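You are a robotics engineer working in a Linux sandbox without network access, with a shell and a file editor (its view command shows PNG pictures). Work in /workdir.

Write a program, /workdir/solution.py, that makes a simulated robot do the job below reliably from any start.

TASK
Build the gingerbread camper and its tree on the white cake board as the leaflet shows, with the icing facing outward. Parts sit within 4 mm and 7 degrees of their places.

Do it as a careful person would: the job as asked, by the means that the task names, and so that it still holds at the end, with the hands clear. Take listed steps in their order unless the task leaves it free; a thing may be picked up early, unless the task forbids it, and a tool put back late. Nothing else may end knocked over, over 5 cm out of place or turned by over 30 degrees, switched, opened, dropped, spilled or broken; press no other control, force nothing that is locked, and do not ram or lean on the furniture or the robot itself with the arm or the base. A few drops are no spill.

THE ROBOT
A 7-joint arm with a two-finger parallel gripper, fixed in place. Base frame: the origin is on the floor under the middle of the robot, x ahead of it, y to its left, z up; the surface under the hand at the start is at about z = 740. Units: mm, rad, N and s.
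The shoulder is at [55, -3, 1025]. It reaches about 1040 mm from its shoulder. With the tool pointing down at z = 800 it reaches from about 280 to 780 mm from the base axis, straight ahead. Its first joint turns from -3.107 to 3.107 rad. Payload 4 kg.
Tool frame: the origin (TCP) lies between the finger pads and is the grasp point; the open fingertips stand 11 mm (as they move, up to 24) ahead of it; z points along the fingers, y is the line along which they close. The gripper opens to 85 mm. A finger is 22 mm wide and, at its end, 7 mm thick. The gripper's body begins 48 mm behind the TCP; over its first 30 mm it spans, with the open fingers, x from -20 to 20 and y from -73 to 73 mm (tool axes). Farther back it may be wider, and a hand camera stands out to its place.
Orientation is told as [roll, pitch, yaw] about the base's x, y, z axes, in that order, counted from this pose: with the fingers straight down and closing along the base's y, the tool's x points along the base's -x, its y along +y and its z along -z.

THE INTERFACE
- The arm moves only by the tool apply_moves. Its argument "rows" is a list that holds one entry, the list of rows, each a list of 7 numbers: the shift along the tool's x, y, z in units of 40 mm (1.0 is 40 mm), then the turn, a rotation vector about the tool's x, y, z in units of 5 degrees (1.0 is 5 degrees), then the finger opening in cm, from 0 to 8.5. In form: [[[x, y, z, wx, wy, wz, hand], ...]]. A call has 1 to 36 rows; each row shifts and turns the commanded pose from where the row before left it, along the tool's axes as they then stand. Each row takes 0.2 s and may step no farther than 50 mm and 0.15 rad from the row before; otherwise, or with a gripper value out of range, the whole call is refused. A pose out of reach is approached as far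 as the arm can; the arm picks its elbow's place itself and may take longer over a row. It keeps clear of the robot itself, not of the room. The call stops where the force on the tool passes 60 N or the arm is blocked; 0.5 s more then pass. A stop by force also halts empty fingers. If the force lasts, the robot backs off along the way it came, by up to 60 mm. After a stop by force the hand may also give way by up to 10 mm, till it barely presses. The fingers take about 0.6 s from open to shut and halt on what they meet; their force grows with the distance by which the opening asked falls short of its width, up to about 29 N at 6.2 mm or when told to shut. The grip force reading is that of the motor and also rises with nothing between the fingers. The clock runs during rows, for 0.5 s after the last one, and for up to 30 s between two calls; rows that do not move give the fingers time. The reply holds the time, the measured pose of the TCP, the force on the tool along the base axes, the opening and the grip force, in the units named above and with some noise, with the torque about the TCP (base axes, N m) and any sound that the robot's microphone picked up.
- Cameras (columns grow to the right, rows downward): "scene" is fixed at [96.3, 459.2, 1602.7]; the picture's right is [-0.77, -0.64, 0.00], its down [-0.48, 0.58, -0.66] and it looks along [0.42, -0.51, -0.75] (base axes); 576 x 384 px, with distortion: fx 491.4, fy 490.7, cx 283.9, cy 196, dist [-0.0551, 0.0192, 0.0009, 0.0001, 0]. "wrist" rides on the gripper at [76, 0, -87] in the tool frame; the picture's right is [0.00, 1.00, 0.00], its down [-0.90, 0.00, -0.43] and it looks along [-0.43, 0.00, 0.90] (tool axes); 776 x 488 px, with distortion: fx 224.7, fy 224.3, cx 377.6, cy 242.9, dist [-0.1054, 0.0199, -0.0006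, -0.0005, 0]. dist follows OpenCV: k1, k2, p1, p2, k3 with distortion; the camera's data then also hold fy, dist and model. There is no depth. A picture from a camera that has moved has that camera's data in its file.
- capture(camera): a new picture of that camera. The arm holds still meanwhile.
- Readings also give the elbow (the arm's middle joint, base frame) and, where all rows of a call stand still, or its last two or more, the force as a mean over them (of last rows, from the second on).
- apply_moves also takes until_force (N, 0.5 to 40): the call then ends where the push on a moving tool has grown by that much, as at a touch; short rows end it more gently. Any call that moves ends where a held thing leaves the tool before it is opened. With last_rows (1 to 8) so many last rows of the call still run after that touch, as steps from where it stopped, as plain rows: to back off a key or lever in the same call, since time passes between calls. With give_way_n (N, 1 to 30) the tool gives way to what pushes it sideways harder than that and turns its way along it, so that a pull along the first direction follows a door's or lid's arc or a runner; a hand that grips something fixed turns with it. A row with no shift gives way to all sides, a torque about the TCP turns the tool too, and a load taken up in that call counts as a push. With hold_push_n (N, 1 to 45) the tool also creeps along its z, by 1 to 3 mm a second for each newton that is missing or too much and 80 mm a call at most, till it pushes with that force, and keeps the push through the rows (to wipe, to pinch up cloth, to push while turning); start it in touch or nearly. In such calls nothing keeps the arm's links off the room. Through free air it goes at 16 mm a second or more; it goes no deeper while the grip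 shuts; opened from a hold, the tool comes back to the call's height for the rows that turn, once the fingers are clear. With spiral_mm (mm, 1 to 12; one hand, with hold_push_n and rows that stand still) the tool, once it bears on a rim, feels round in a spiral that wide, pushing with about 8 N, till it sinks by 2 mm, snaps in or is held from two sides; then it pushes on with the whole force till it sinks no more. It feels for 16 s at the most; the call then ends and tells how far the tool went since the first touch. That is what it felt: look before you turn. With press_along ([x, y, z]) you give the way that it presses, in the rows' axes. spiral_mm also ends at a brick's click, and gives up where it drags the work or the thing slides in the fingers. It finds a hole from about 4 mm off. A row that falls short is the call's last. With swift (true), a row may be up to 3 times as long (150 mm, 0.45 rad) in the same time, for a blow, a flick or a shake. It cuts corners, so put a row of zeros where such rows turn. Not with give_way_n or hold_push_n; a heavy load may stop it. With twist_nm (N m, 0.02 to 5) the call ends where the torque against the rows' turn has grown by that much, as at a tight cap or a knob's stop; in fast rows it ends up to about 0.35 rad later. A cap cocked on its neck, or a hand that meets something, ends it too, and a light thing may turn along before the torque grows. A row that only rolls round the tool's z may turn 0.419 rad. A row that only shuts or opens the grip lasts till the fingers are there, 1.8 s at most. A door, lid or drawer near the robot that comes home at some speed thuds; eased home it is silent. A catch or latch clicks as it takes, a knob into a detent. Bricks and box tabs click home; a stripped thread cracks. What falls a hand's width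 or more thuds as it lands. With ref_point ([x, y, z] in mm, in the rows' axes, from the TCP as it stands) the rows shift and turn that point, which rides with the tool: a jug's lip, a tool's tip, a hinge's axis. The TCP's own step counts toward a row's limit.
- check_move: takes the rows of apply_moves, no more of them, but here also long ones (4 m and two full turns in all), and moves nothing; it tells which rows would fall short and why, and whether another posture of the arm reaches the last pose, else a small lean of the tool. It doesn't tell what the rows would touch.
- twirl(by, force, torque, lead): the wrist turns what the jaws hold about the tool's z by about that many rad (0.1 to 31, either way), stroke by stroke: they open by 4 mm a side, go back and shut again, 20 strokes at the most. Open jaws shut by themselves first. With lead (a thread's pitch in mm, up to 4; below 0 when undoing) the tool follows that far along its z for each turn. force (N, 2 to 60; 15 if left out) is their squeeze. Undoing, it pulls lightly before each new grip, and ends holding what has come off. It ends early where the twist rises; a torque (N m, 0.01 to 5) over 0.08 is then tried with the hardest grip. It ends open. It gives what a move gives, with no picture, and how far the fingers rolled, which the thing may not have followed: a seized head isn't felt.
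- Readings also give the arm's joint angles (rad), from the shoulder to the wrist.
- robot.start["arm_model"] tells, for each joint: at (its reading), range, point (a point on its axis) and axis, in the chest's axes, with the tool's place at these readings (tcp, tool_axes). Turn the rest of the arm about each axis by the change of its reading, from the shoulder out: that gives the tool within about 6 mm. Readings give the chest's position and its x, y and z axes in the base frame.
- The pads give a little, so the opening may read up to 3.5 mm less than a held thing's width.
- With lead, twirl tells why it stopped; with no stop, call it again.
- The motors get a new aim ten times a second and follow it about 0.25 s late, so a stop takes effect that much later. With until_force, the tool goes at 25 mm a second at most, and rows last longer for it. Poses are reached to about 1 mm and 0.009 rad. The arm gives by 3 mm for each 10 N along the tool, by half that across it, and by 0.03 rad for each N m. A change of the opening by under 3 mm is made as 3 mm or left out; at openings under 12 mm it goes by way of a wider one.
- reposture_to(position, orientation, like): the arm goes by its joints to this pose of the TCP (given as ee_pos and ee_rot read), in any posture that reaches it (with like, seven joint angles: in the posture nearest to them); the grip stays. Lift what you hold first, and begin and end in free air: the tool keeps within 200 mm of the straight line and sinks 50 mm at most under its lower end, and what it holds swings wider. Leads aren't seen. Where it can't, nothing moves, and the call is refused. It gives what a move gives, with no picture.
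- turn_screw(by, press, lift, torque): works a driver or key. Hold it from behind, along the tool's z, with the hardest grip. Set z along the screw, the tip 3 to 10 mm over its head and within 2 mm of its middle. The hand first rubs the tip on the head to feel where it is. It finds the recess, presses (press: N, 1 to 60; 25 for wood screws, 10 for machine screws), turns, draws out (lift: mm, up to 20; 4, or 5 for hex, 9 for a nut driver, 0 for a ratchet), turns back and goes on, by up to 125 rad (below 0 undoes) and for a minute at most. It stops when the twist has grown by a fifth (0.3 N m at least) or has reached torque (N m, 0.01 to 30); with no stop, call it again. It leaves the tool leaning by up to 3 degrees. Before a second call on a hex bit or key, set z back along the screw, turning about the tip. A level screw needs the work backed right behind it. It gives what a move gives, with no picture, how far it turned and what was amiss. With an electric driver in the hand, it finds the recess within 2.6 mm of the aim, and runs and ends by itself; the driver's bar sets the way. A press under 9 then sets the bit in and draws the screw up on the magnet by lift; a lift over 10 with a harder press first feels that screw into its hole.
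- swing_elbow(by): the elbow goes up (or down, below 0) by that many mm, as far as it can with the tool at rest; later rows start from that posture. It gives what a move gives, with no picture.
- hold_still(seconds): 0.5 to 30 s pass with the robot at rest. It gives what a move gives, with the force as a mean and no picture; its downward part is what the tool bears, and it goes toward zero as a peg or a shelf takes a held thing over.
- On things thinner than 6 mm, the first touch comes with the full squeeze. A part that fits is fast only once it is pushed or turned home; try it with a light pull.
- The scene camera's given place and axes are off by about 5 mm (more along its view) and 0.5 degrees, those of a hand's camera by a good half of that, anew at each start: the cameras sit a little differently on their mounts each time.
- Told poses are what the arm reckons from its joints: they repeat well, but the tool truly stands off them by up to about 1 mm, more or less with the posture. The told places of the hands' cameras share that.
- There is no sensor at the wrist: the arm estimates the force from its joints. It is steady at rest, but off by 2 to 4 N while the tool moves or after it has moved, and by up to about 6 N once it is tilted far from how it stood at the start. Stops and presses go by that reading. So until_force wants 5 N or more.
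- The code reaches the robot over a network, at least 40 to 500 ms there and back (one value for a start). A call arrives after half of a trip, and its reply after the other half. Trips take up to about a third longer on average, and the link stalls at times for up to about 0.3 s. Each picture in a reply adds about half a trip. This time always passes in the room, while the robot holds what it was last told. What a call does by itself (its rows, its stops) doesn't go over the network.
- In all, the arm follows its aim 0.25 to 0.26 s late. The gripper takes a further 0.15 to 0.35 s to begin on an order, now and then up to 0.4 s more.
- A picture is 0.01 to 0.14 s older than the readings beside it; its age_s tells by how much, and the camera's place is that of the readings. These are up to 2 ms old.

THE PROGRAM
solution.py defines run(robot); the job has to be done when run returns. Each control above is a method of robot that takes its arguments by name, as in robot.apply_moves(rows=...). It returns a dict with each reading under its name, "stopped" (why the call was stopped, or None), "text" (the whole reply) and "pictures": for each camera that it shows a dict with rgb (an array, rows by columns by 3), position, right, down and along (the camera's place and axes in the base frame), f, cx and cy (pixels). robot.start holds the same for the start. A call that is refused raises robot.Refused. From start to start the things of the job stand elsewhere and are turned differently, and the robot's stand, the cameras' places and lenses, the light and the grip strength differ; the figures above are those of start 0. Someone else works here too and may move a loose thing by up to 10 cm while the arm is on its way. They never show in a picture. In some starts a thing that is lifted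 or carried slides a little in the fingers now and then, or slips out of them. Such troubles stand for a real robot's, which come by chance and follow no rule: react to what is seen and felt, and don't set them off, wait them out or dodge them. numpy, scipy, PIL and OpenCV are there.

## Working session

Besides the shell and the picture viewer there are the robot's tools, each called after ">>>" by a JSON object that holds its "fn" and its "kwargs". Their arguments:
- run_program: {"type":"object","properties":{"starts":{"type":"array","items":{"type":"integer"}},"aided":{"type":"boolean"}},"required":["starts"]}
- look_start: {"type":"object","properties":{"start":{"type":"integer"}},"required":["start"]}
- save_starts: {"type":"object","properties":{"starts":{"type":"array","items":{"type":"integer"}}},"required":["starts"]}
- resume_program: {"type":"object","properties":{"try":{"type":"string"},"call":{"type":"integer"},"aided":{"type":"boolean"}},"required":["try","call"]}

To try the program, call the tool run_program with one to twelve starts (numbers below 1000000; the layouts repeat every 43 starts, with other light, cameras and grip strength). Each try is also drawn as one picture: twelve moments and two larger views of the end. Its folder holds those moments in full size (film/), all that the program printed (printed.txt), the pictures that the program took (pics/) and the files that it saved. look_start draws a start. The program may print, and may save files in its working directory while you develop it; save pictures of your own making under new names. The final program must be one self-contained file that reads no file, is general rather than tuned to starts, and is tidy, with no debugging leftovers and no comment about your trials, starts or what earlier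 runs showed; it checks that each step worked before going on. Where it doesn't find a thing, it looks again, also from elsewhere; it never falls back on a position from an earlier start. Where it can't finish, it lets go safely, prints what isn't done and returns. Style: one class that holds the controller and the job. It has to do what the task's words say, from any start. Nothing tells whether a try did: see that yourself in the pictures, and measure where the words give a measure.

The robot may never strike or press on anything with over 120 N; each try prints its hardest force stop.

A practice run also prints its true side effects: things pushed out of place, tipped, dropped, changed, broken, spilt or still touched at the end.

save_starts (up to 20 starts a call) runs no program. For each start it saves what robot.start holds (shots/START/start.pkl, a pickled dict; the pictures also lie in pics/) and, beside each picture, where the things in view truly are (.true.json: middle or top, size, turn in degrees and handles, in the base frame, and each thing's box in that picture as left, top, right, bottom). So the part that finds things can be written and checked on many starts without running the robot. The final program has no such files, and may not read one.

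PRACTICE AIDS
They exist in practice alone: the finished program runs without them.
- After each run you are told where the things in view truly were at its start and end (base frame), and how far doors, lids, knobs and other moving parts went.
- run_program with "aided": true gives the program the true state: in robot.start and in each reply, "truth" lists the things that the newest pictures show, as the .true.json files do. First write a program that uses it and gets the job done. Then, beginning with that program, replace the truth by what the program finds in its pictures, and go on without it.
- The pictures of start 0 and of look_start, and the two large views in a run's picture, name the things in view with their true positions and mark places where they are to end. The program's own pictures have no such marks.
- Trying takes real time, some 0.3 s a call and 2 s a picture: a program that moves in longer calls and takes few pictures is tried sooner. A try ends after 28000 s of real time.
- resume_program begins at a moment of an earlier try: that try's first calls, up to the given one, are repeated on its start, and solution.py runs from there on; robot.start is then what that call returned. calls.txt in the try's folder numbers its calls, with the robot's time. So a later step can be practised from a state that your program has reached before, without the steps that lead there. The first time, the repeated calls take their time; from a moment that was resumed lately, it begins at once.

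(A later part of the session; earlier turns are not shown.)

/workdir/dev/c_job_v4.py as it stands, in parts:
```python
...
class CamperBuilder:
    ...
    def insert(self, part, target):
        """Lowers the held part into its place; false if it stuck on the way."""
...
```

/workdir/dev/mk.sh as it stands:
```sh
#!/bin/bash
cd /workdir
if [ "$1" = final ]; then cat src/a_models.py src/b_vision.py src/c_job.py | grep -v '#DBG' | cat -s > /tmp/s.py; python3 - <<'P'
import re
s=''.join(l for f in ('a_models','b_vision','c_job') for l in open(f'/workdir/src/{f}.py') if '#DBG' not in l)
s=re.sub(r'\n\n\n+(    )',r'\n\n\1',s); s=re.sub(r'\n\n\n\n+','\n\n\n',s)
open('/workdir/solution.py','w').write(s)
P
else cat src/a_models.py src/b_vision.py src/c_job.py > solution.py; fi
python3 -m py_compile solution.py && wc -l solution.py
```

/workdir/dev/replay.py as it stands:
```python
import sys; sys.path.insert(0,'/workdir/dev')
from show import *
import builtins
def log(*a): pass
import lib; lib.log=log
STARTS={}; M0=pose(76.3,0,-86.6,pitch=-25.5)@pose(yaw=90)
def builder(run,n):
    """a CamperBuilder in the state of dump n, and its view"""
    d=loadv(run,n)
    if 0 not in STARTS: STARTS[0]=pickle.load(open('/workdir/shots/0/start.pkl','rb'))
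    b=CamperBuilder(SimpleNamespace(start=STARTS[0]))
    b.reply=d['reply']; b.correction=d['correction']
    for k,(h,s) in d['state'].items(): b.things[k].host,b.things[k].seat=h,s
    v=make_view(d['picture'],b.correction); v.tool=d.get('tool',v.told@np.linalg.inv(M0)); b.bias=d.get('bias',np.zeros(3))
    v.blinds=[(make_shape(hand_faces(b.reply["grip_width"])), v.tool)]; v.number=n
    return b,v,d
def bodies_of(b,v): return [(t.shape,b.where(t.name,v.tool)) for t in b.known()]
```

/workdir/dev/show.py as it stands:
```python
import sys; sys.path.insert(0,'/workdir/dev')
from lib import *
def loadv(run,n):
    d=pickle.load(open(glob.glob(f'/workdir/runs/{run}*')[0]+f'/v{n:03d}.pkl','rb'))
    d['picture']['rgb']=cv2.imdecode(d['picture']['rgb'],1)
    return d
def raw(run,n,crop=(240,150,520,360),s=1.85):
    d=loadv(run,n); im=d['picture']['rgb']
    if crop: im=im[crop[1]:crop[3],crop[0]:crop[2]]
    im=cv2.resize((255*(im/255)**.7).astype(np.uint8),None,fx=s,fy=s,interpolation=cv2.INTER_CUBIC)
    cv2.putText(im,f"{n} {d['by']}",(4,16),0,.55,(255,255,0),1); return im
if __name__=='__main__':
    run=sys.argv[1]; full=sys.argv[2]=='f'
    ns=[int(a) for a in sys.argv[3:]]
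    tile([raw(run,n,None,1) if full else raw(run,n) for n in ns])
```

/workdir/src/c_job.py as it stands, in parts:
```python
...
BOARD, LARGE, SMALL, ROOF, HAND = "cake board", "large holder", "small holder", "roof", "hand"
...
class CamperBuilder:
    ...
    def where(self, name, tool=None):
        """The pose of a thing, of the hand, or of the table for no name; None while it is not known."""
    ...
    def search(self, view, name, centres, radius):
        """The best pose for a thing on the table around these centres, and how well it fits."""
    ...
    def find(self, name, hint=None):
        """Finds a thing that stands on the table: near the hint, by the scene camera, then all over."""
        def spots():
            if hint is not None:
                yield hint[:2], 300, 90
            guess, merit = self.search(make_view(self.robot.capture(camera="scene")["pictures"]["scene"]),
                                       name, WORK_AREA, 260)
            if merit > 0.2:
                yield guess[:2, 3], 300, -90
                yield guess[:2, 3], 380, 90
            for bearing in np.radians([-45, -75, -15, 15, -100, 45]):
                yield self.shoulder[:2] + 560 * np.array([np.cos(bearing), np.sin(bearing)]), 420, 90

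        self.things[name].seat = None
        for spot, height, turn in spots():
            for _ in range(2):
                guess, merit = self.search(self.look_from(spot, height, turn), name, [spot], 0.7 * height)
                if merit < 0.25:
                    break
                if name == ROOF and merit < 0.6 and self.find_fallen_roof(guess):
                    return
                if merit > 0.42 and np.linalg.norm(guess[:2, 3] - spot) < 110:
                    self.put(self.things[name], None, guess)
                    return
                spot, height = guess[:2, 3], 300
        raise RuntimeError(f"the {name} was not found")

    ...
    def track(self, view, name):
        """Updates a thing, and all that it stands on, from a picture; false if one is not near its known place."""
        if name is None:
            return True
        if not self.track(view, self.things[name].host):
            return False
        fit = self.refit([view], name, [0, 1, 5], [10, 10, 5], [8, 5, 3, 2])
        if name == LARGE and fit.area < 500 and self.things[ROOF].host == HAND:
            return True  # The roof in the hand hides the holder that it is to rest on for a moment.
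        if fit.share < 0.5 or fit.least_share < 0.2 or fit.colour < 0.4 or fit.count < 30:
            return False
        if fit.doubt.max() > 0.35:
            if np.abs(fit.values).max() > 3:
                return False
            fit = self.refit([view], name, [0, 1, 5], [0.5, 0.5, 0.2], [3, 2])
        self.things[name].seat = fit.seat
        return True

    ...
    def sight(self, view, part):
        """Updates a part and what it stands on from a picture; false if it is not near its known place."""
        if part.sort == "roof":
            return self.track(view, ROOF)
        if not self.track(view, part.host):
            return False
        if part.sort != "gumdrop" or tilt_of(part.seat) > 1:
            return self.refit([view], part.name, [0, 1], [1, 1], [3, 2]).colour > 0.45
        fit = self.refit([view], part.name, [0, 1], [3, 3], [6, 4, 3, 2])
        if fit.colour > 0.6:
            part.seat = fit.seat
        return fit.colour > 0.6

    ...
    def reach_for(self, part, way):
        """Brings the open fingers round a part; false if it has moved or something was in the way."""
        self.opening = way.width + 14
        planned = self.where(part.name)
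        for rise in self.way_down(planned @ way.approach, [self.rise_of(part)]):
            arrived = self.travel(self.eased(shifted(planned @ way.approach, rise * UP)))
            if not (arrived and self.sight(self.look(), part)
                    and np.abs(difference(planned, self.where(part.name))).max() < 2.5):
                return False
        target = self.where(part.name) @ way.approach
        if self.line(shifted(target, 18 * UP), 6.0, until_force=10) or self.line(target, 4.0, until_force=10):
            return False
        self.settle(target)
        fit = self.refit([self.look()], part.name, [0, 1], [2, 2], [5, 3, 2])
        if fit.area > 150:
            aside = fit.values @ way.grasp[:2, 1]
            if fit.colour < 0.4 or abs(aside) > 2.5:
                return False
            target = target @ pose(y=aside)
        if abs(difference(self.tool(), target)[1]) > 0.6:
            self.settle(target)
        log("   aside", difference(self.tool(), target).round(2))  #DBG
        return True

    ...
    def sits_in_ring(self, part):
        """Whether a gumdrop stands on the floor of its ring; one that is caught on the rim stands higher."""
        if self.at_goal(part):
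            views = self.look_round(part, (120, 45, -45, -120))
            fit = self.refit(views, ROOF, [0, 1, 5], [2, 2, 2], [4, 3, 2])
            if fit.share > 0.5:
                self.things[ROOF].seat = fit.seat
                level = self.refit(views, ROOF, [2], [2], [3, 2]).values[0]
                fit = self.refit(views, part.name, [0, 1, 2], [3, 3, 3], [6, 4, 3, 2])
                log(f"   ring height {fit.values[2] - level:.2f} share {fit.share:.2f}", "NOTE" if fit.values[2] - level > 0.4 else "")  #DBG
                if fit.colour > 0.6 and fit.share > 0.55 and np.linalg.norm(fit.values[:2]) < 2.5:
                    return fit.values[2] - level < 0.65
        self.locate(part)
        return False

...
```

```bash
cd /workdir; grep -h -A1 "fit small holder" runs/04[1579]*/log.txt | grep "gumdrop" | awk '{for(i=1;i<=NF;i++) if($i=="colour") print $(i+1)}' | sort -n | head -30 | tr '\n' ' '; echo; grep -h "search" runs/04[1579]*/log.txt runs/034*/log.txt | grep -v roof | awk '{print $2,$NF}' | sort | awk '{a[$1]=a[$1]" "$2} END{for(k in a) print k,a[k]}' | cut -c1-600; python - <<'P'
def edit(p,pairs):
    s=open(p).read()
    for a,b in pairs:
        assert s.count(a)==1,(s.count(a),a); s=s.replace(a,b)
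    open(p,'w').write(s)
edit('/workdir/src/c_job.py',[
('if fit.colour < 0.4 or abs(aside) > 2.5:','if fit.colour < 0.3 or abs(aside) > 2.5:'),
('fit.least_share < 0.2 or fit.colour < 0.4 or fit.count < 30','fit.least_share < 0.2 or fit.colour < 0.3 or fit.count < 30'),
('[0, 1], [1, 1], [3, 2]).colour > 0.45','[0, 1], [1, 1], [3, 2]).colour > 0.4'),
('return fit.values[2] - level < 0.65','return fit.values[2] - level < 0.8'),
('if fit.colour > 0.6 and fit.share > 0.55 and','if fit.colour > 0.6 and fit.share > 0.5 and'),
])
P
dev/mk.sh final; awk 'length>120{print FILENAME": "FNR": "length}' solution.py; cp solution.py dev/final_v1.py
```

```text
0.24 0.27 0.50 0.51 0.53 0.74 0.75 0.75 0.75 0.76 0.76 0.77 0.77 0.77 0.78 0.78 0.78 0.78 0.78 0.78 0.79 0.79 0.79 0.79 0.79 0.79 0.79 0.79 0.79 0.80 
cake  0.07 0.09 0.10 0.15 0.20 0.21 0.22 0.25 0.26 0.26 0.45 0.49 0.49 0.50 0.51 0.53 0.53 0.54 0.54 0.54 0.54 0.56 0.57 0.58 0.59 0.60 0.61 0.63 0.63 0.64 0.64 0.65 0.65 0.66 0.66 0.66 0.69 0.69 0.70 0.71 0.71 0.71 0.71 0.71 0.71 0.71 0.71 0.72 0.72 0.72 0.72 0.72 0.72 0.73 0.73 0.74 0.74 0.74 0.75 0.75 0.76 0.76 0.76 0.76 0.76 0.76 0.77 0.77 0.77 0.77 0.78 0.79 0.79 0.79 0.79 0.80 0.80 0.80 0.81 0.81 0.82 0.82 0.82 0.82 0.82 0.82 0.82 0.83 0.83 0.83 0.83 0.83 0.83 0.83 0.84 0.84 0.85 0.85 0.85 0.85 0.86 0.86 0.88 0.88 0.90 0.90 0.90 0.92 0.92 0.92 0.92 0.92 0.92 0.93 0.93 0.93 0.93 0.93 0.93
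small  0.47 0.57 0.58 0.58 0.59 0.60 0.60 0.60 0.61 0.61 0.61 0.62 0.62 0.62 0.63 0.63 0.63 0.63 0.63 0.63 0.64 0.64 0.64 0.64 0.64 0.64 0.65 0.65 0.65 0.65 0.65 0.65 0.65 0.66 0.66 0.66 0.66 0.66 0.66 0.67 0.67 0.67 0.67 0.67 0.67 0.68 0.68 0.68 0.68 0.69 0.69 0.69 0.69 0.69 0.70 0.70 0.70 0.70 0.70 0.70 0.70 0.71 0.71 0.71 0.71 0.72 0.72 0.72 0.73 0.73 0.73 0.74 0.74 0.74 0.74 0.74 0.74 0.74 0.75 0.75 0.75 0.75 0.75 0.76 0.76 0.76 0.76 0.77 0.77 0.77 0.77 0.77 0.77 0.77 0.77 0.77 0.77 0.78 0.78 0.78 0.78 0.78 0.78 0.78 0.78 0.78 0.78 0.79 0.79 0.79 0.80 0.80 0.80 0.80 0.80 0.80 0.80 0.80 0.8
large  0.41 0.43 0.44 0.44 0.46 0.47 0.47 0.48 0.49 0.49 0.49 0.49 0.49 0.49 0.50 0.50 0.51 0.51 0.52 0.52 0.53 0.53 0.53 0.54 0.54 0.54 0.55 0.55 0.55 0.56 0.56 0.56 0.56 0.56 0.57 0.57 0.57 0.57 0.57 0.57 0.57 0.57 0.57 0.58 0.58 0.58 0.58 0.58 0.58 0.58 0.59 0.59 0.59 0.59 0.59 0.59 0.59 0.59 0.59 0.59 0.60 0.60 0.60 0.60 0.60 0.60 0.60 0.60 0.61 0.61 0.61 0.61 0.62 0.62 0.62 0.62 0.62 0.62 0.62 0.62 0.63 0.63 0.63 0.63 0.64 0.64 0.64 0.64 0.64 0.65 0.65 0.65 0.65 0.65 0.65 0.65 0.66 0.66 0.66 0.66 0.66 0.67 0.67 0.67 0.67 0.67 0.68 0.68 0.69 0.69 0.69 0.69 0.69 0.69 0.70 0.70 0.70 0.70 0.7
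1380 solution.py
```

```bash
cd /workdir; for k in "large holder" "small holder" "cake board"; do for f in runs/04[1579]*/log.txt runs/034*/log.txt; do grep "search $k" $f | sed -n 2p | awk '{print $NF}'; done | sort -n | head -8 | tr '\n' ' '; echo $k; done; python - <<'P'
import sys; sys.path.insert(0,'/workdir/dev')
from replay import *
# merits of the best false candidate: search for a thing in views in which it does not show
import random
random.seed(1); out=[]
for run in ('049_start137','049_start142','047_start135','047_start130','049_start145','049_start140'):
    for n in (1,7,8,9,11):
        b,v,d=builder(run,n)
        b2,_,_=builder(run,11)
        for name in (LARGE,SMALL,BOARD):
            true=b2.where(name)[:2,3]; spot=v.camera[:2,3]
            if np.linalg.norm(true-spot)<400: continue
            g,m=b.search(v,name,[spot],210)
            out.append((round(m,2),name,run,n))
print(len(out),sorted(out)[-6:])
P
```

```text
0.49 0.53 0.55 0.56 0.56 0.56 0.56 0.57 large holder
0.68 0.69 0.69 0.70 0.70 0.71 0.71 0.72 small holder
0.07 0.10 0.25 0.45 0.49 0.49 0.50 0.51 cake board
24 [(0.05, 'large holder', '049_start142', 9), (0.05, 'small holder', '047_start135', 1), (0.06, 'large holder', '047_start135', 9), (0.07, 'large holder', '047_start130', 8), (0.07, 'large holder', '049_start142', 8), (0.11, 'large holder', '049_start145', 8)]
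```

```bash
cd /workdir; grep -h "^calibration" runs/0[2-4]*/log.txt | awk '{print substr($NF,1,5)}' | sort -n | head -8 | tr '\n' ' '; sed -i 's/if merit > 0.42 and np.linalg.norm/if merit > 0.35 and np.linalg.norm/' src/c_job.py; grep -n "merit > 0.35" src/c_job.py
```

```text
0.990 0.993 0.994 0.994 0.994 0.995 0.995 0.995 397:                if merit > 0.35 and np.linalg.norm(guess[:2, 3] - spot) < 110:
```

```bash
cd /workdir; dev/mk.sh final; cp solution.py dev/final_v1.py; grep -cE "DBG|truth|pickle" solution.py; md5sum solution.py
```

```text
1380 solution.py
0
50d87540d2de20e4d29f05ffba1b3767  solution.py
```

>>> {"fn": "run_program", "kwargs": {"starts": [20,21,22,23,24,25,26,27,28,29,30,31], "aided": false}}

```text
start 20: the program ran to its end; ended at 784 s after 455 calls; force stops 0; side effects: none; picture: runs/052_start20/film.png
truly, at the start (base frame, mm): slotted cake board middle [392.0, -371.0, 751.0], turned 134.0 degrees; door side cookie middle [527.0, -176.0, 801.0], turned -118.0 degrees; window side cookie middle [593.0, -211.0, 801.0], turned 62.0 degrees; end wall cookie middle [682.0, -203.0, 793.0], turned -118.0 degrees; chocolate wheel cookie middle [185.0, -516.0, 771.0], turned -134.0 degrees; end wall cookie middle [637.0, -288.0, 793.0], turned -118.0 degrees; chocolate wheel cookie middle [120.0, -582.0, 771.0], turned -134.0 degrees; roof cookie middle [374.0, -767.0, 751.0], turned 37.0 degrees; red gumdrop middle [82.0, -557.0, 772.0], turned -134.0 degrees; green gumdrop middle [159.0, -478.0, 772.0], turned -134.0 degrees; yellow gumdrop middle [120.0, -517.0, 772.0], turned -134.0 degrees; forked tree cookie middle [224.0, -555.0, 792.0], turned -134.0 degrees; pointed tree cookie middle [160.0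, -620.0, 796.0], turned -134.0 degrees; large cookie holder middle [593.0, -211.0, 751.0], turned -118.0 degrees; leaflet middle [615.0, -539.0, 873.0], turned -135.0 degrees; small cookie holder middle [160.0, -556.0, 751.0], turned -134.0 degrees
truly, at the end (base frame, mm): slotted cake board middle [392.0, -371.0, 751.0], turned 134.0 degrees; door side cookie middle [445.0, -373.0, 801.0], turned 134.0 degrees; window side cookie middle [391.0, -424.0, 801.0], turned -46.0 degrees; end wall cookie middle [375.0, -353.0, 793.0], turned -136.0 degrees; chocolate wheel cookie middle [396.0, -451.0, 771.0], turned 134.0 degrees; roof cookie middle [418.0, -399.0, 855.0], turned 135.0 degrees; red gumdrop middle [453.0, -435.0, 861.0], turned -106.0 degrees; green gumdrop middle [398.0, -348.0, 861.0], turned -106.0 degrees; yellow gumdrop middle [367.0, -378.0, 861.0], turned -106.0 degrees; forked tree cookie middle [328.0, -305.0, 792.0], turned -46.0 degrees; pointed tree cookie middle [328.0, -305.0, 809.0], turned -136.0 degrees; large cookie holder middle [593.0, -211.0, 751.0], turned -118.0 degrees; leaflet middle [734.0, -395.0, 873.0], turned -141.0 degrees; small cookie holder middle [160.0, -556.0, 751.0], turned -134.0 degrees
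The camper and its tree are built.

start 21: the program ran to its end; ended at 602 s after 404 calls; force stops 0; side effects: none; picture: runs/052_start21/film.png
truly, at the start (base frame, mm): slotted cake board middle [378.0, -350.0, 751.0], turned 144.0 degrees; door side cookie middle [599.0, -135.0, 801.0], turned -129.0 degrees; window side cookie middle [657.0, -182.0, 801.0], turned 51.0 degrees; end wall cookie middle [746.0, -192.0, 793.0], turned -129.0 degrees; chocolate wheel cookie middle [197.0, -448.0, 771.0], turned -134.0 degrees; end wall cookie middle [685.0, -266.0, 793.0], turned -129.0 degrees; chocolate wheel cookie middle [132.0, -514.0, 771.0], turned -134.0 degrees; roof cookie middle [277.0, -630.0, 751.0], turned -128.0 degrees; red gumdrop middle [94.0, -489.0, 772.0], turned -134.0 degrees; green gumdrop middle [171.0, -411.0, 772.0], turned -134.0 degrees; yellow gumdrop middle [132.0, -450.0, 772.0], turned -134.0 degrees; forked tree cookie middle [236.0, -487.0, 792.0], turned -134.0 degrees; pointed tree cookie middle [172.0, -553.0, 796.0], turned -134.0 degrees; small cookie holder middle [172.0, -488.0, 751.0], turned -134.0 degrees
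truly, at the end (base frame, mm): slotted cake board middle [378.0, -350.0, 751.0], turned 144.0 degrees; door side cookie middle [430.0, -341.0, 801.0], turned 144.0 degrees; window side cookie middle [386.0, -401.0, 801.0], turned -36.0 degrees; end wall cookie middle [358.0, -335.0, 793.0], turned -127.0 degrees; chocolate wheel cookie middle [457.0, -342.0, 771.0], turned 144.0 degrees; roof cookie middle [408.0, -372.0, 855.0], turned 144.0 degrees; red gumdrop middle [449.0, -401.0, 861.0], turned -97.0 degrees; green gumdrop middle [381.0, -324.0, 861.0], turned -97.0 degrees; yellow gumdrop middle [355.0, -359.0, 861.0], turned -97.0 degrees; forked tree cookie middle [304.0, -295.0, 792.0], turned -36.0 degrees; pointed tree cookie middle [304.0, -295.0, 809.0], turned -126.0 degrees; large cookie holder middle [657.0, -182.0, 751.0], turned -129.0 degrees; leaflet middle [682.0, -567.0, 873.0], turned -136.0 degrees; small cookie holder middle [172.0, -488.0, 751.0], turned -134.0 degrees
The camper and its tree are built.

start 22: the program ran to its end; ended at 788 s after 455 calls; force stops 0; side effects: none; picture: runs/052_start22/film.png
truly, at the start (base frame, mm): slotted cake board middle [406.0, -441.0, 751.0], turned -25.0 degrees; door side cookie middle [570.0, -254.0, 801.0], turned -114.0 degrees; window side cookie middle [639.0, -284.0, 801.0], turned 66.0 degrees; end wall cookie middle [727.0, -270.0, 793.0], turned -114.0 degrees; chocolate wheel cookie middle [210.0, -514.0, 771.0], turned -134.0 degrees; end wall cookie middle [688.0, -358.0, 793.0], turned -114.0 degrees; chocolate wheel cookie middle [147.0, -581.0, 771.0], turned -134.0 degrees; roof cookie middle [399.0, -763.0, 751.0], turned 129.0 degrees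; red gumdrop middle [108.0, -556.0, 772.0], turned -134.0 degrees; green gumdrop middle [184.0, -477.0, 772.0], turned -134.0 degrees; yellow gumdrop middle [146.0, -516.0, 772.0], turned -134.0 degrees; forked tree cookie middle [250.0, -552.0, 792.0], turned -134.0 degrees; pointed tree cookie middle [187.0, -619.0, 796.0], turned -134.0 degrees; small cookie holder middle [186.0, -554.0, 751.0], turned -134.0 degrees
truly, at the end (base frame, mm): slotted cake board middle [406.0, -441.0, 751.0], turned -25.0 degrees; door side cookie middle [356.0, -460.0, 801.0], turned -25.0 degrees; window side cookie middle [388.0, -392.0, 801.0], turned 155.0 degrees; chocolate wheel cookie middle [374.0, -369.0, 771.0], turned 156.0 degrees; roof cookie middle [373.0, -426.0, 855.0], turned -25.0 degrees; red gumdrop middle [327.0, -405.0, 861.0], turned -115.0 degrees; green gumdrop middle [408.0, -468.0, 861.0], turned -116.0 degrees; yellow gumdrop middle [428.0, -428.0, 861.0], turned -116.0 degrees; forked tree cookie middle [490.0, -480.0, 792.0], turned -24.0 degrees; pointed tree cookie middle [490.0, -480.0, 809.0], turned -115.0 degrees; leaflet middle [691.0, -581.0, 873.0], turned -136.0 degrees; large cookie holder middle [639.0, -284.0, 751.0], turned -114.0 degrees; small cookie holder middle [186.0, -554.0, 751.0], turned -134.0 degrees
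The camper and its tree are built.

start 23: the program ran to its end; ended at 478 s after 271 calls; force stops 0; side effects: none; picture: runs/052_start23/film.png
truly, at the start (base frame, mm): slotted cake board middle [335.0, -512.0, 751.0], turned 127.0 degrees; door side cookie middle [566.0, -227.0, 801.0], turned -147.0 degrees; window side cookie middle [606.0, -290.0, 801.0], turned 33.0 degrees; end wall cookie middle [687.0, -327.0, 793.0], turned -147.0 degrees; chocolate wheel cookie middle [183.0, -618.0, 771.0], turned -144.0 degrees; end wall cookie middle [607.0, -379.0, 793.0], turned -147.0 degrees; chocolate wheel cookie middle [109.0, -672.0, 771.0], turned -144.0 degrees; roof cookie middle [247.0, -835.0, 751.0], turned 71.0 degrees; red gumdrop middle [75.0, -641.0, 772.0], turned -144.0 degrees; green gumdrop middle [163.0, -576.0, 772.0], turned -144.0 degrees; yellow gumdrop middle [119.0, -609.0, 772.0], turned -144.0 degrees; forked tree cookie middle [215.0, -662.0, 792.0], turned -144.0 degrees; pointed tree cookie middle [141.0, -717.0, 796.0], turned -144.0 degrees
truly, at the end (base frame, mm): slotted cake board middle [335.0, -512.0, 751.0], turned 127.0 degrees; door side cookie middle [386.0, -519.0, 801.0], turned 127.0 degrees; window side cookie middle [328.0, -564.0, 801.0], turned -53.0 degrees; end wall cookie middle [320.0, -492.0, 793.0], turned -143.0 degrees; end wall cookie middle [395.0, -591.0, 793.0], turned 37.0 degrees; chocolate wheel cookie middle [412.0, -528.0, 771.0], turned 127.0 degrees; roof cookie middle [247.0, -836.0, 751.0], turned 71.0 degrees; red gumdrop middle [75.0, -641.0, 772.0], turned -144.0 degrees; green gumdrop middle [163.0, -576.0, 772.0], turned -144.0 degrees; yellow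 gumdrop middle [119.0, -609.0, 772.0], turned -144.0 degrees; forked tree cookie middle [215.0, -662.0, 792.0], turned -144.0 degrees; pointed tree cookie middle [141.0, -717.0, 796.0], turned -144.0 degrees; small cookie holder middle [152.0, -653.0, 751.0], turned -144.0 degrees; leaflet middle [599.0, -688.0, 873.0], turned -140.0 degrees
Stopped: the roof could not be seated.
Not done: roof, yellow gumdrop, green gumdrop, red gumdrop, forked tree, pointed tree.

start 24: the program ran to its end; ended at 695 s after 401 calls; force stops 0; side effects: none; picture: runs/052_start24/film.png
truly, at the start (base frame, mm): slotted cake board middle [388.0, -402.0, 751.0], turned 121.0 degrees; door side cookie middle [512.0, -142.0, 801.0], turned -129.0 degrees; window side cookie middle [570.0, -189.0, 801.0], turned 51.0 degrees; end wall cookie middle [658.0, -199.0, 793.0], turned -129.0 degrees; chocolate wheel cookie middle [162.0, -485.0, 771.0], turned -127.0 degrees; end wall cookie middle [598.0, -274.0, 793.0], turned -129.0 degrees; chocolate wheel cookie middle [106.0, -558.0, 771.0], turned -127.0 degrees; roof cookie middle [289.0, -606.0, 751.0], turned 53.0 degrees; red gumdrop middle [65.0, -538.0, 772.0], turned -127.0 degrees; green gumdrop middle [131.0, -450.0, 772.0], turned -127.0 degrees; yellow gumdrop middle [98.0, -494.0, 772.0], turned -127.0 degrees; forked tree cookie middle [206.0, -518.0, 792.0], turned -127.0 degrees; pointed tree cookie middle [150.0, -591.0, 796.0], turned -127.0 degrees; small cookie holder middle [142.0, -527.0, 751.0], turned -127.0 degrees
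truly, at the end (base frame, mm): slotted cake board middle [388.0, -402.0, 751.0], turned 121.0 degrees; door side cookie middle [438.0, -415.0, 801.0], turned 121.0 degrees; window side cookie middle [375.0, -453.0, 801.0], turned -59.0 degrees; end wall cookie middle [376.0, -381.0, 793.0], turned -150.0 degrees; chocolate wheel cookie middle [463.0, -426.0, 771.0], turned -59.0 degrees; roof cookie middle [407.0, -434.0, 855.0], turned 121.0 degrees; red gumdrop middle [433.0, -478.0, 861.0], turned -90.0 degrees; green gumdrop middle [400.0, -380.0, 861.0], turned -120.0 degrees; yellow gumdrop middle [362.0, -403.0, 861.0], turned -89.0 degrees; forked tree cookie middle [341.0, -322.0, 792.0], turned -59.0 degrees; pointed tree cookie middle [341.0, -322.0, 809.0], turned 31.0 degrees; leaflet middle [622.0, -620.0, 873.0], turned -120.0 degrees; large cookie holder middle [570.0, -189.0, 751.0], turned -129.0 degrees; small cookie holder middle [142.0, -527.0, 751.0], turned -127.0 degrees
The camper and its tree are built.

start 25: the program ran to its end; ended at 648 s after 405 calls; force stops 0; side effects: none; picture: runs/052_start25/film.png
truly, at the start (base frame, mm): slotted cake board middle [360.0, -278.0, 751.0], turned 54.0 degrees; door side cookie middle [541.0, -51.0, 801.0], turned -130.0 degrees; window side cookie middle [598.0, -99.0, 801.0], turned 50.0 degrees; end wall cookie middle [687.0, -111.0, 793.0], turned -130.0 degrees; chocolate wheel cookie middle [205.0, -461.0, 771.0], turned -138.0 degrees; end wall cookie middle [625.0, -184.0, 793.0], turned -130.0 degrees; chocolate wheel cookie middle [136.0, -522.0, 771.0], turned -138.0 degrees; roof cookie middle [432.0, -704.0, 751.0], turned -60.0 degrees; red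 gumdrop middle [100.0, -495.0, 772.0], turned -138.0 degrees; green gumdrop middle [181.0, -421.0, 772.0], turned -138.0 degrees; yellow gumdrop middle [141.0, -458.0, 772.0], turned -138.0 degrees; forked tree cookie middle [242.0, -501.0, 792.0], turned -138.0 degrees; pointed tree cookie middle [173.0, -563.0, 796.0], turned -138.0 degrees; large cookie holder middle [598.0, -99.0, 751.0], turned -130.0 degrees; camping bowl middle [746.0, 46.0, 764.0], turned -135.0 degrees; leaflet middle [667.0, -403.0, 873.0], turned -134.0 degrees
truly, at the end (base frame, mm): slotted cake board middle [360.0, -278.0, 751.0], turned 54.0 degrees; door side cookie middle [369.0, -329.0, 801.0], turned 54.0 degrees; window side cookie middle [309.0, -286.0, 801.0], turned -126.0 degrees; chocolate wheel cookie middle [283.0, -296.0, 771.0], turned -126.0 degrees; end wall cookie middle [302.0, -358.0, 793.0], turned -36.0 degrees; roof cookie middle [339.0, -308.0, 855.0], turned 54.0 degrees; red gumdrop middle [309.0, -348.0, 861.0], turned -127.0 degrees; green gumdrop middle [387.0, -281.0, 861.0], turned -97.0 degrees; yellow gumdrop middle [351.0, -255.0, 861.0], turned -97.0 degrees; forked tree cookie middle [415.0, -203.0, 792.0], turned 54.0 degrees; pointed tree cookie middle [416.0, -203.0, 809.0], turned -36.0 degrees; leaflet middle [667.0, -403.0, 873.0], turned -134.0 degrees; large cookie holder middle [598.0, -99.0, 751.0], turned -130.0 degrees; small cookie holder middle [177.0, -499.0, 751.0], turned -138.0 degrees
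The camper and its tree are built.

start 26: the program ran to its end; ended at 1021 s after 505 calls; force stops 0; side effects: none; picture: runs/052_start26/film.png
truly, at the start (base frame, mm): slotted cake board middle [489.0, -385.0, 751.0], turned -28.0 degrees; door side cookie middle [641.0, -151.0, 801.0], turned -121.0 degrees; window side cookie middle [705.0, -190.0, 801.0], turned 59.0 degrees; end wall cookie middle [794.0, -188.0, 793.0], turned -121.0 degrees; chocolate wheel cookie middle [242.0, -456.0, 771.0], turned -134.0 degrees; end wall cookie middle [744.0, -270.0, 793.0], turned -121.0 degrees; chocolate wheel cookie middle [178.0, -522.0, 771.0], turned -134.0 degrees; roof cookie middle [338.0, -623.0, 751.0], turned 35.0 degrees; red gumdrop middle [139.0, -497.0, 772.0], turned -134.0 degrees; green gumdrop middle [216.0, -418.0, 772.0], turned -134.0 degrees; yellow gumdrop middle [177.0, -458.0, 772.0], turned -134.0 degrees; forked tree cookie middle [281.0, -495.0, 792.0], turned -134.0 degrees; pointed tree cookie middle [217.0, -561.0, 796.0], turned -134.0 degrees; small cookie holder middle [217.0, -496.0, 751.0], turned -134.0 degrees
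truly, at the end (base frame, mm): slotted cake board middle [489.0, -385.0, 751.0], turned -28.0 degrees; door side cookie middle [439.0, -400.0, 801.0], turned -28.0 degrees; window side cookie middle [474.0, -335.0, 801.0], turned 151.0 degrees; chocolate wheel cookie middle [461.0, -310.0, 771.0], turned 151.0 degrees; roof cookie middle [456.0, -367.0, 855.0], turned -29.0 degrees; red gumdrop middle [412.0, -343.0, 861.0], turned -119.0 degrees; green gumdrop middle [489.0, -410.0, 861.0], turned -119.0 degrees; yellow gumdrop middle [511.0, -371.0, 861.0], turned -115.0 degrees; forked tree cookie middle [571.0, -429.0, 792.0], turned -29.0 degrees; pointed tree cookie middle [570.0, -429.0, 809.0], turned -119.0 degrees; large cookie holder middle [705.0, -190.0, 751.0], turned -121.0 degrees; leaflet middle [701.0, -633.0, 873.0], turned -146.0 degrees; small cookie holder middle [217.0, -496.0, 751.0], turned -134.0 degrees
The camper and its tree are built.

start 27: the program ran to its end; ended at 794 s after 442 calls; force stops 0; side effects: none; picture: runs/052_start27/film.png
truly, at the start (base frame, mm): slotted cake board middle [446.0, -541.0, 751.0], turned -38.0 degrees; door side cookie middle [593.0, -185.0, 801.0], turned -164.0 degrees; window side cookie middle [613.0, -258.0, 801.0], turned 16.0 degrees; end wall cookie middle [680.0, -317.0, 793.0], turned -164.0 degrees; chocolate wheel cookie middle [199.0, -623.0, 771.0], turned -131.0 degrees; end wall cookie middle [587.0, -343.0, 793.0], turned -164.0 degrees; chocolate wheel cookie middle [139.0, -692.0, 771.0], turned -131.0 degrees; roof cookie middle [310.0, -838.0, 751.0], turned 61.0 degrees; red gumdrop middle [99.0, -670.0, 772.0], turned -131.0 degrees; green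 gumdrop middle [171.0, -586.0, 772.0], turned -131.0 degrees; yellow gumdrop middle [135.0, -628.0, 772.0], turned -131.0 degrees; forked tree cookie middle [241.0, -659.0, 792.0], turned -131.0 degrees; pointed tree cookie middle [180.0, -728.0, 796.0], turned -131.0 degrees; small cookie holder middle [176.0, -664.0, 751.0], turned -131.0 degrees
truly, at the end (base frame, mm): slotted cake board middle [446.0, -541.0, 751.0], turned -38.0 degrees; door side cookie middle [394.0, -547.0, 801.0], turned -38.0 degrees; window side cookie middle [440.0, -489.0, 801.0], turned 141.0 degrees; end wall cookie middle [369.0, -480.0, 793.0], turned -128.0 degrees; chocolate wheel cookie middle [367.0, -546.0, 771.0], turned 142.0 degrees; roof cookie middle [417.0, -518.0, 855.0], turned -39.0 degrees; red gumdrop middle [378.0, -487.0, 861.0], turned -98.0 degrees; green gumdrop middle [441.0, -567.0, 861.0], turned -130.0 degrees; yellow gumdrop middle [470.0, -533.0, 861.0], turned -100.0 degrees; forked tree cookie middle [519.0, -598.0, 792.0], turned -38.0 degrees; pointed tree cookie middle [518.0, -599.0, 809.0], turned -129.0 degrees; leaflet middle [683.0, -711.0, 873.0], turned -133.0 degrees; large cookie holder middle [613.0, -258.0, 751.0], turned -164.0 degrees; small cookie holder middle [176.0, -664.0, 751.0], turned -131.0 degrees
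The camper and its tree are built.

start 28: the program ran to its end; ended at 802 s after 435 calls; force stops 0; side effects: none; picture: runs/052_start28/film.png
truly, at the start (base frame, mm): slotted cake board middle [391.0, -457.0, 751.0], turned -30.0 degrees; door side cookie middle [518.0, -249.0, 801.0], turned -115.0 degrees; window side cookie middle [587.0, -280.0, 801.0], turned 65.0 degrees; end wall cookie middle [675.0, -268.0, 793.0], turned -115.0 degrees; chocolate wheel cookie middle [182.0, -551.0, 771.0], turned -152.0 degrees; end wall cookie middle [635.0, -355.0, 793.0], turned -115.0 degrees; chocolate wheel cookie middle [100.0, -593.0, 771.0], turned -152.0 degrees; roof cookie middle [220.0, -822.0, 751.0], turned 80.0 degrees; red gumdrop middle [71.0, -558.0, 772.0], turned -152.0 degrees; green gumdrop middle [169.0, -507.0, 772.0], turned -152.0 degrees; yellow gumdrop middle [120.0, -532.0, 772.0], turned -152.0 degrees; forked tree cookie middle [207.0, -599.0, 792.0], turned -152.0 degrees; pointed tree cookie middle [126.0, -642.0, 796.0], turned -152.0 degrees; large cookie holder middle [587.0, -280.0, 751.0], turned -115.0 degrees; camping bowl middle [711.0, -131.0, 764.0], turned -135.0 degrees; camping bowl middle [714.0, 14.0, 764.0], turned -135.0 degrees
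truly, at the end (base frame, mm): slotted cake board middle [391.0, -457.0, 751.0], turned -30.0 degrees; door side cookie middle [340.0, -471.0, 801.0], turned -29.0 degrees; window side cookie middle [377.0, -406.0, 801.0], turned 150.0 degrees; end wall cookie middle [305.0, -408.0, 793.0], turned -119.0 degrees; chocolate wheel cookie middle [313.0, -473.0, 771.0], turned 151.0 degrees; roof cookie middle [359.0, -439.0, 856.0], turned -29.0 degrees; red gumdrop middle [315.0, -414.0, 861.0], turned -119.0 degrees; green gumdrop middle [391.0, -483.0, 861.0], turned -119.0 degrees; yellow gumdrop middle [413.0, -444.0, 861.0], turned -120.0 degrees; forked tree cookie middle [472.0, -503.0, 792.0], turned -30.0 degrees; pointed tree cookie middle [472.0, -504.0, 809.0], turned -120.0 degrees; leaflet middle [656.0, -636.0, 873.0], turned -141.0 degrees; large cookie holder middle [587.0, -280.0, 751.0], turned -115.0 degrees; small cookie holder middle [146.0, -581.0, 751.0], turned -152.0 degrees
The camper and its tree are built.

start 29: the program ran to its end; ended at 712 s after 441 calls; force stops 0; side effects: none; picture: runs/052_start29/film.png
truly, at the start (base frame, mm): slotted cake board middle [455.0, -362.0, 751.0], turned -14.0 degrees; door side cookie middle [592.0, -104.0, 801.0], turned -129.0 degrees; window side cookie middle [650.0, -152.0, 801.0], turned 51.0 degrees; end wall cookie middle [738.0, -163.0, 793.0], turned -129.0 degrees; chocolate wheel cookie middle [192.0, -477.0, 771.0], turned -117.0 degrees; end wall cookie middle [677.0, -237.0, 793.0], turned -129.0 degrees; chocolate wheel cookie middle [151.0, -560.0, 771.0], turned -117.0 degrees; roof cookie middle [315.0, -677.0, 751.0], turned -105.0 degrees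; red gumdrop middle [107.0, -547.0, 772.0], turned -117.0 degrees; green gumdrop middle [156.0, -449.0, 772.0], turned -117.0 degrees; yellow gumdrop middle [131.0, -498.0, 772.0], turned -117.0 degrees; forked tree cookie middle [241.0, -502.0, 792.0], turned -117.0 degrees; pointed tree cookie middle [200.0, -584.0, 796.0], turned -117.0 degrees; small cookie holder middle [180.0, -523.0, 751.0], turned -117.0 degrees
truly, at the end (base frame, mm): slotted cake board middle [455.0, -362.0, 751.0], turned -14.0 degrees; door side cookie middle [410.0, -388.0, 801.0], turned -14.0 degrees; window side cookie middle [428.0, -316.0, 801.0], turned 165.0 degrees; chocolate wheel cookie middle [411.0, -296.0, 771.0], turned 166.0 degrees; roof cookie middle [419.0, -353.0, 855.0], turned -15.0 degrees; red gumdrop middle [370.0, -341.0, 861.0], turned -104.0 degrees; green gumdrop middle [462.0, -387.0, 861.0], turned -74.0 degrees; yellow gumdrop middle [474.0, -345.0, 861.0], turned -74.0 degrees; forked tree cookie middle [545.0, -385.0, 792.0], turned -14.0 degrees; pointed tree cookie middle [545.0, -384.0, 809.0], turned -105.0 degrees; leaflet middle [695.0, -549.0, 873.0], turned -132.0 degrees; large cookie holder middle [650.0, -152.0, 751.0], turned -129.0 degrees; small cookie holder middle [180.0, -523.0, 751.0], turned -117.0 degrees
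The camper and its tree are built.

start 30: the program ran to its end; ended at 630 s after 406 calls; force stops 0; side effects: none; picture: runs/052_start30/film.png
truly, at the start (base frame, mm): slotted cake board middle [341.0, -424.0, 751.0], turned -64.0 degrees; door side cookie middle [491.0, -201.0, 801.0], turned -131.0 degrees; window side cookie middle [548.0, -251.0, 801.0], turned 49.0 degrees; end wall cookie middle [636.0, -264.0, 793.0], turned -131.0 degrees; chocolate wheel cookie middle [131.0, -501.0, 771.0], turned -143.0 degrees; end wall cookie middle [573.0, -336.0, 793.0], turned -131.0 degrees; chocolate wheel cookie middle [58.0, -557.0, 771.0], turned -143.0 degrees; roof cookie middle [212.0, -706.0, 751.0], turned -57.0 degrees; red gumdrop middle [23.0, -527.0, 772.0], turned -143.0 degrees; green gumdrop middle [111.0, -460.0, 772.0], turned -143.0 degrees; yellow gumdrop middle [67.0, -494.0, 772.0], turned -143.0 degrees; forked tree cookie middle [164.0, -545.0, 792.0], turned -143.0 degrees; pointed tree cookie middle [91.0, -601.0, 796.0], turned -143.0 degrees; large cookie holder middle [548.0, -251.0, 751.0], turned -131.0 degrees; camping bowl middle [675.0, -96.0, 764.0], turned -135.0 degrees
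truly, at the end (base frame, mm): slotted cake board middle [341.0, -424.0, 751.0], turned -64.0 degrees; door side cookie middle [292.0, -407.0, 801.0], turned -64.0 degrees; window side cookie middle [359.0, -375.0, 801.0], turned 116.0 degrees; chocolate wheel cookie middle [269.0, -394.0, 771.0], turned -64.0 degrees; roof cookie middle [326.0, -391.0, 855.0], turned -64.0 degrees; red gumdrop middle [304.0, -346.0, 861.0], turned -125.0 degrees; green gumdrop middle [328.0, -446.0, 861.0], turned -125.0 degrees; yellow gumdrop middle [368.0, -427.0, 861.0], turned -124.0 degrees; forked tree cookie middle [382.0, -508.0, 792.0], turned -64.0 degrees; pointed tree cookie middle [382.0, -508.0, 809.0], turned 26.0 degrees; large cookie holder middle [548.0, -251.0, 751.0], turned -131.0 degrees; leaflet middle [593.0, -670.0, 873.0], turned -145.0 degrees; small cookie holder middle [100.0, -537.0, 751.0], turned -143.0 degrees
The camper and its tree are built.

start 31: the program ran to its end; ended at 642 s after 400 calls; force stops 0; side effects: none; picture: runs/052_start31/film.png
truly, at the start (base frame, mm): slotted cake board middle [302.0, -359.0, 751.0], turned -37.0 degrees; door side cookie middle [420.0, -89.0, 801.0], turned -133.0 degrees; window side cookie middle [475.0, -140.0, 801.0], turned 47.0 degrees; end wall cookie middle [563.0, -156.0, 793.0], turned -133.0 degrees; chocolate wheel cookie middle [59.0, -484.0, 771.0], turned -133.0 degrees; end wall cookie middle [497.0, -226.0, 793.0], turned -133.0 degrees; chocolate wheel cookie middle [-4.0, -551.0, 771.0], turned -133.0 degrees; roof cookie middle [209.0, -657.0, 751.0], turned -149.0 degrees; red gumdrop middle [-43.0, -527.0, 772.0], turned -133.0 degrees; green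 gumdrop middle [32.0, -447.0, 772.0], turned -133.0 degrees; yellow gumdrop middle [-5.0, -487.0, 772.0], turned -133.0 degrees; forked tree cookie middle [99.0, -521.0, 792.0], turned -133.0 degrees; pointed tree cookie middle [37.0, -589.0, 796.0], turned -133.0 degrees; small cookie holder middle [35.0, -524.0, 751.0], turned -133.0 degrees; leaflet middle [523.0, -510.0, 873.0], turned -135.0 degrees
truly, at the end (base frame, mm): slotted cake board middle [302.0, -359.0, 751.0], turned -37.0 degrees; door side cookie middle [249.0, -366.0, 801.0], turned -37.0 degrees; window side cookie middle [295.0, -308.0, 801.0], turned 142.0 degrees; chocolate wheel cookie middle [287.0, -282.0, 771.0], turned 143.0 degrees; end wall cookie middle [223.0, -299.0, 793.0], turned -127.0 degrees; roof cookie middle [272.0, -337.0, 855.0], turned -37.0 degrees; red gumdrop middle [232.0, -306.0, 861.0], turned -97.0 degrees; green gumdrop middle [298.0, -385.0, 861.0], turned -97.0 degrees; yellow gumdrop middle [325.0, -350.0, 861.0], turned -97.0 degrees; forked tree cookie middle [375.0, -416.0, 792.0], turned -37.0 degrees; pointed tree cookie middle [375.0, -416.0, 809.0], turned -128.0 degrees; leaflet middle [523.0, -510.0, 873.0], turned -135.0 degrees; large cookie holder middle [475.0, -140.0, 751.0], turned -133.0 degrees; small cookie holder middle [35.0, -524.0, 751.0], turned -133.0 degrees
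The camper and its tree are built.
```

```bash
cd /workdir; ls; ls runs | tail -20; wc -l src/*; cat runs/052_start23/printed.txt; tail -40 runs/052_start23/calls.txt
```

```text
__pycache__
dev
pics
runs
shots
solution.py
src
start0
tmp
049_start143
049_start144
049_start145
049_start146
049_start147
049_start148
050_start146
051_start148
052_start20
052_start21
052_start22
052_start23
052_start24
052_start25
052_start26
052_start27
052_start28
052_start29
052_start30
052_start31
  243 src/a_models.py
  312 src/b_vision.py
  861 src/c_job.py
 1416 total
Stopped: the roof could not be seated.
Not done: roof, yellow gumdrop, green gumdrop, red gumdrop, forked tree, pointed tree.
232 400.9 s capture
233 404.8 s apply_moves
234 405.0 s capture
235 409.2 s apply_moves
236 409.4 s capture
237 413.3 s apply_moves
238 413.5 s capture
239 417.6 s apply_moves
240 417.8 s capture
241 421.7 s apply_moves
242 421.9 s capture
243 425.9 s apply_moves
244 426.1 s capture
245 430.0 s apply_moves
246 430.2 s capture
247 434.3 s apply_moves
248 434.5 s capture
249 438.4 s apply_moves
250 438.6 s capture
251 442.8 s apply_moves
252 443.0 s capture
253 446.9 s apply_moves
254 447.1 s capture
255 452.4 s apply_moves
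256 452.6 s capture
257 460.2 s apply_moves
258 460.4 s capture
259 462.3 s apply_moves
260 462.5 s capture
261 463.8 s apply_moves
262 464.8 s apply_moves
263 465.7 s apply_moves
264 466.6 s apply_moves
265 469.2 s apply_moves
266 470.1 s apply_moves
267 471.0 s apply_moves
268 471.9 s apply_moves
269 474.1 s apply_moves
270 475.8 s apply_moves
271 477.4 s apply_moves
```

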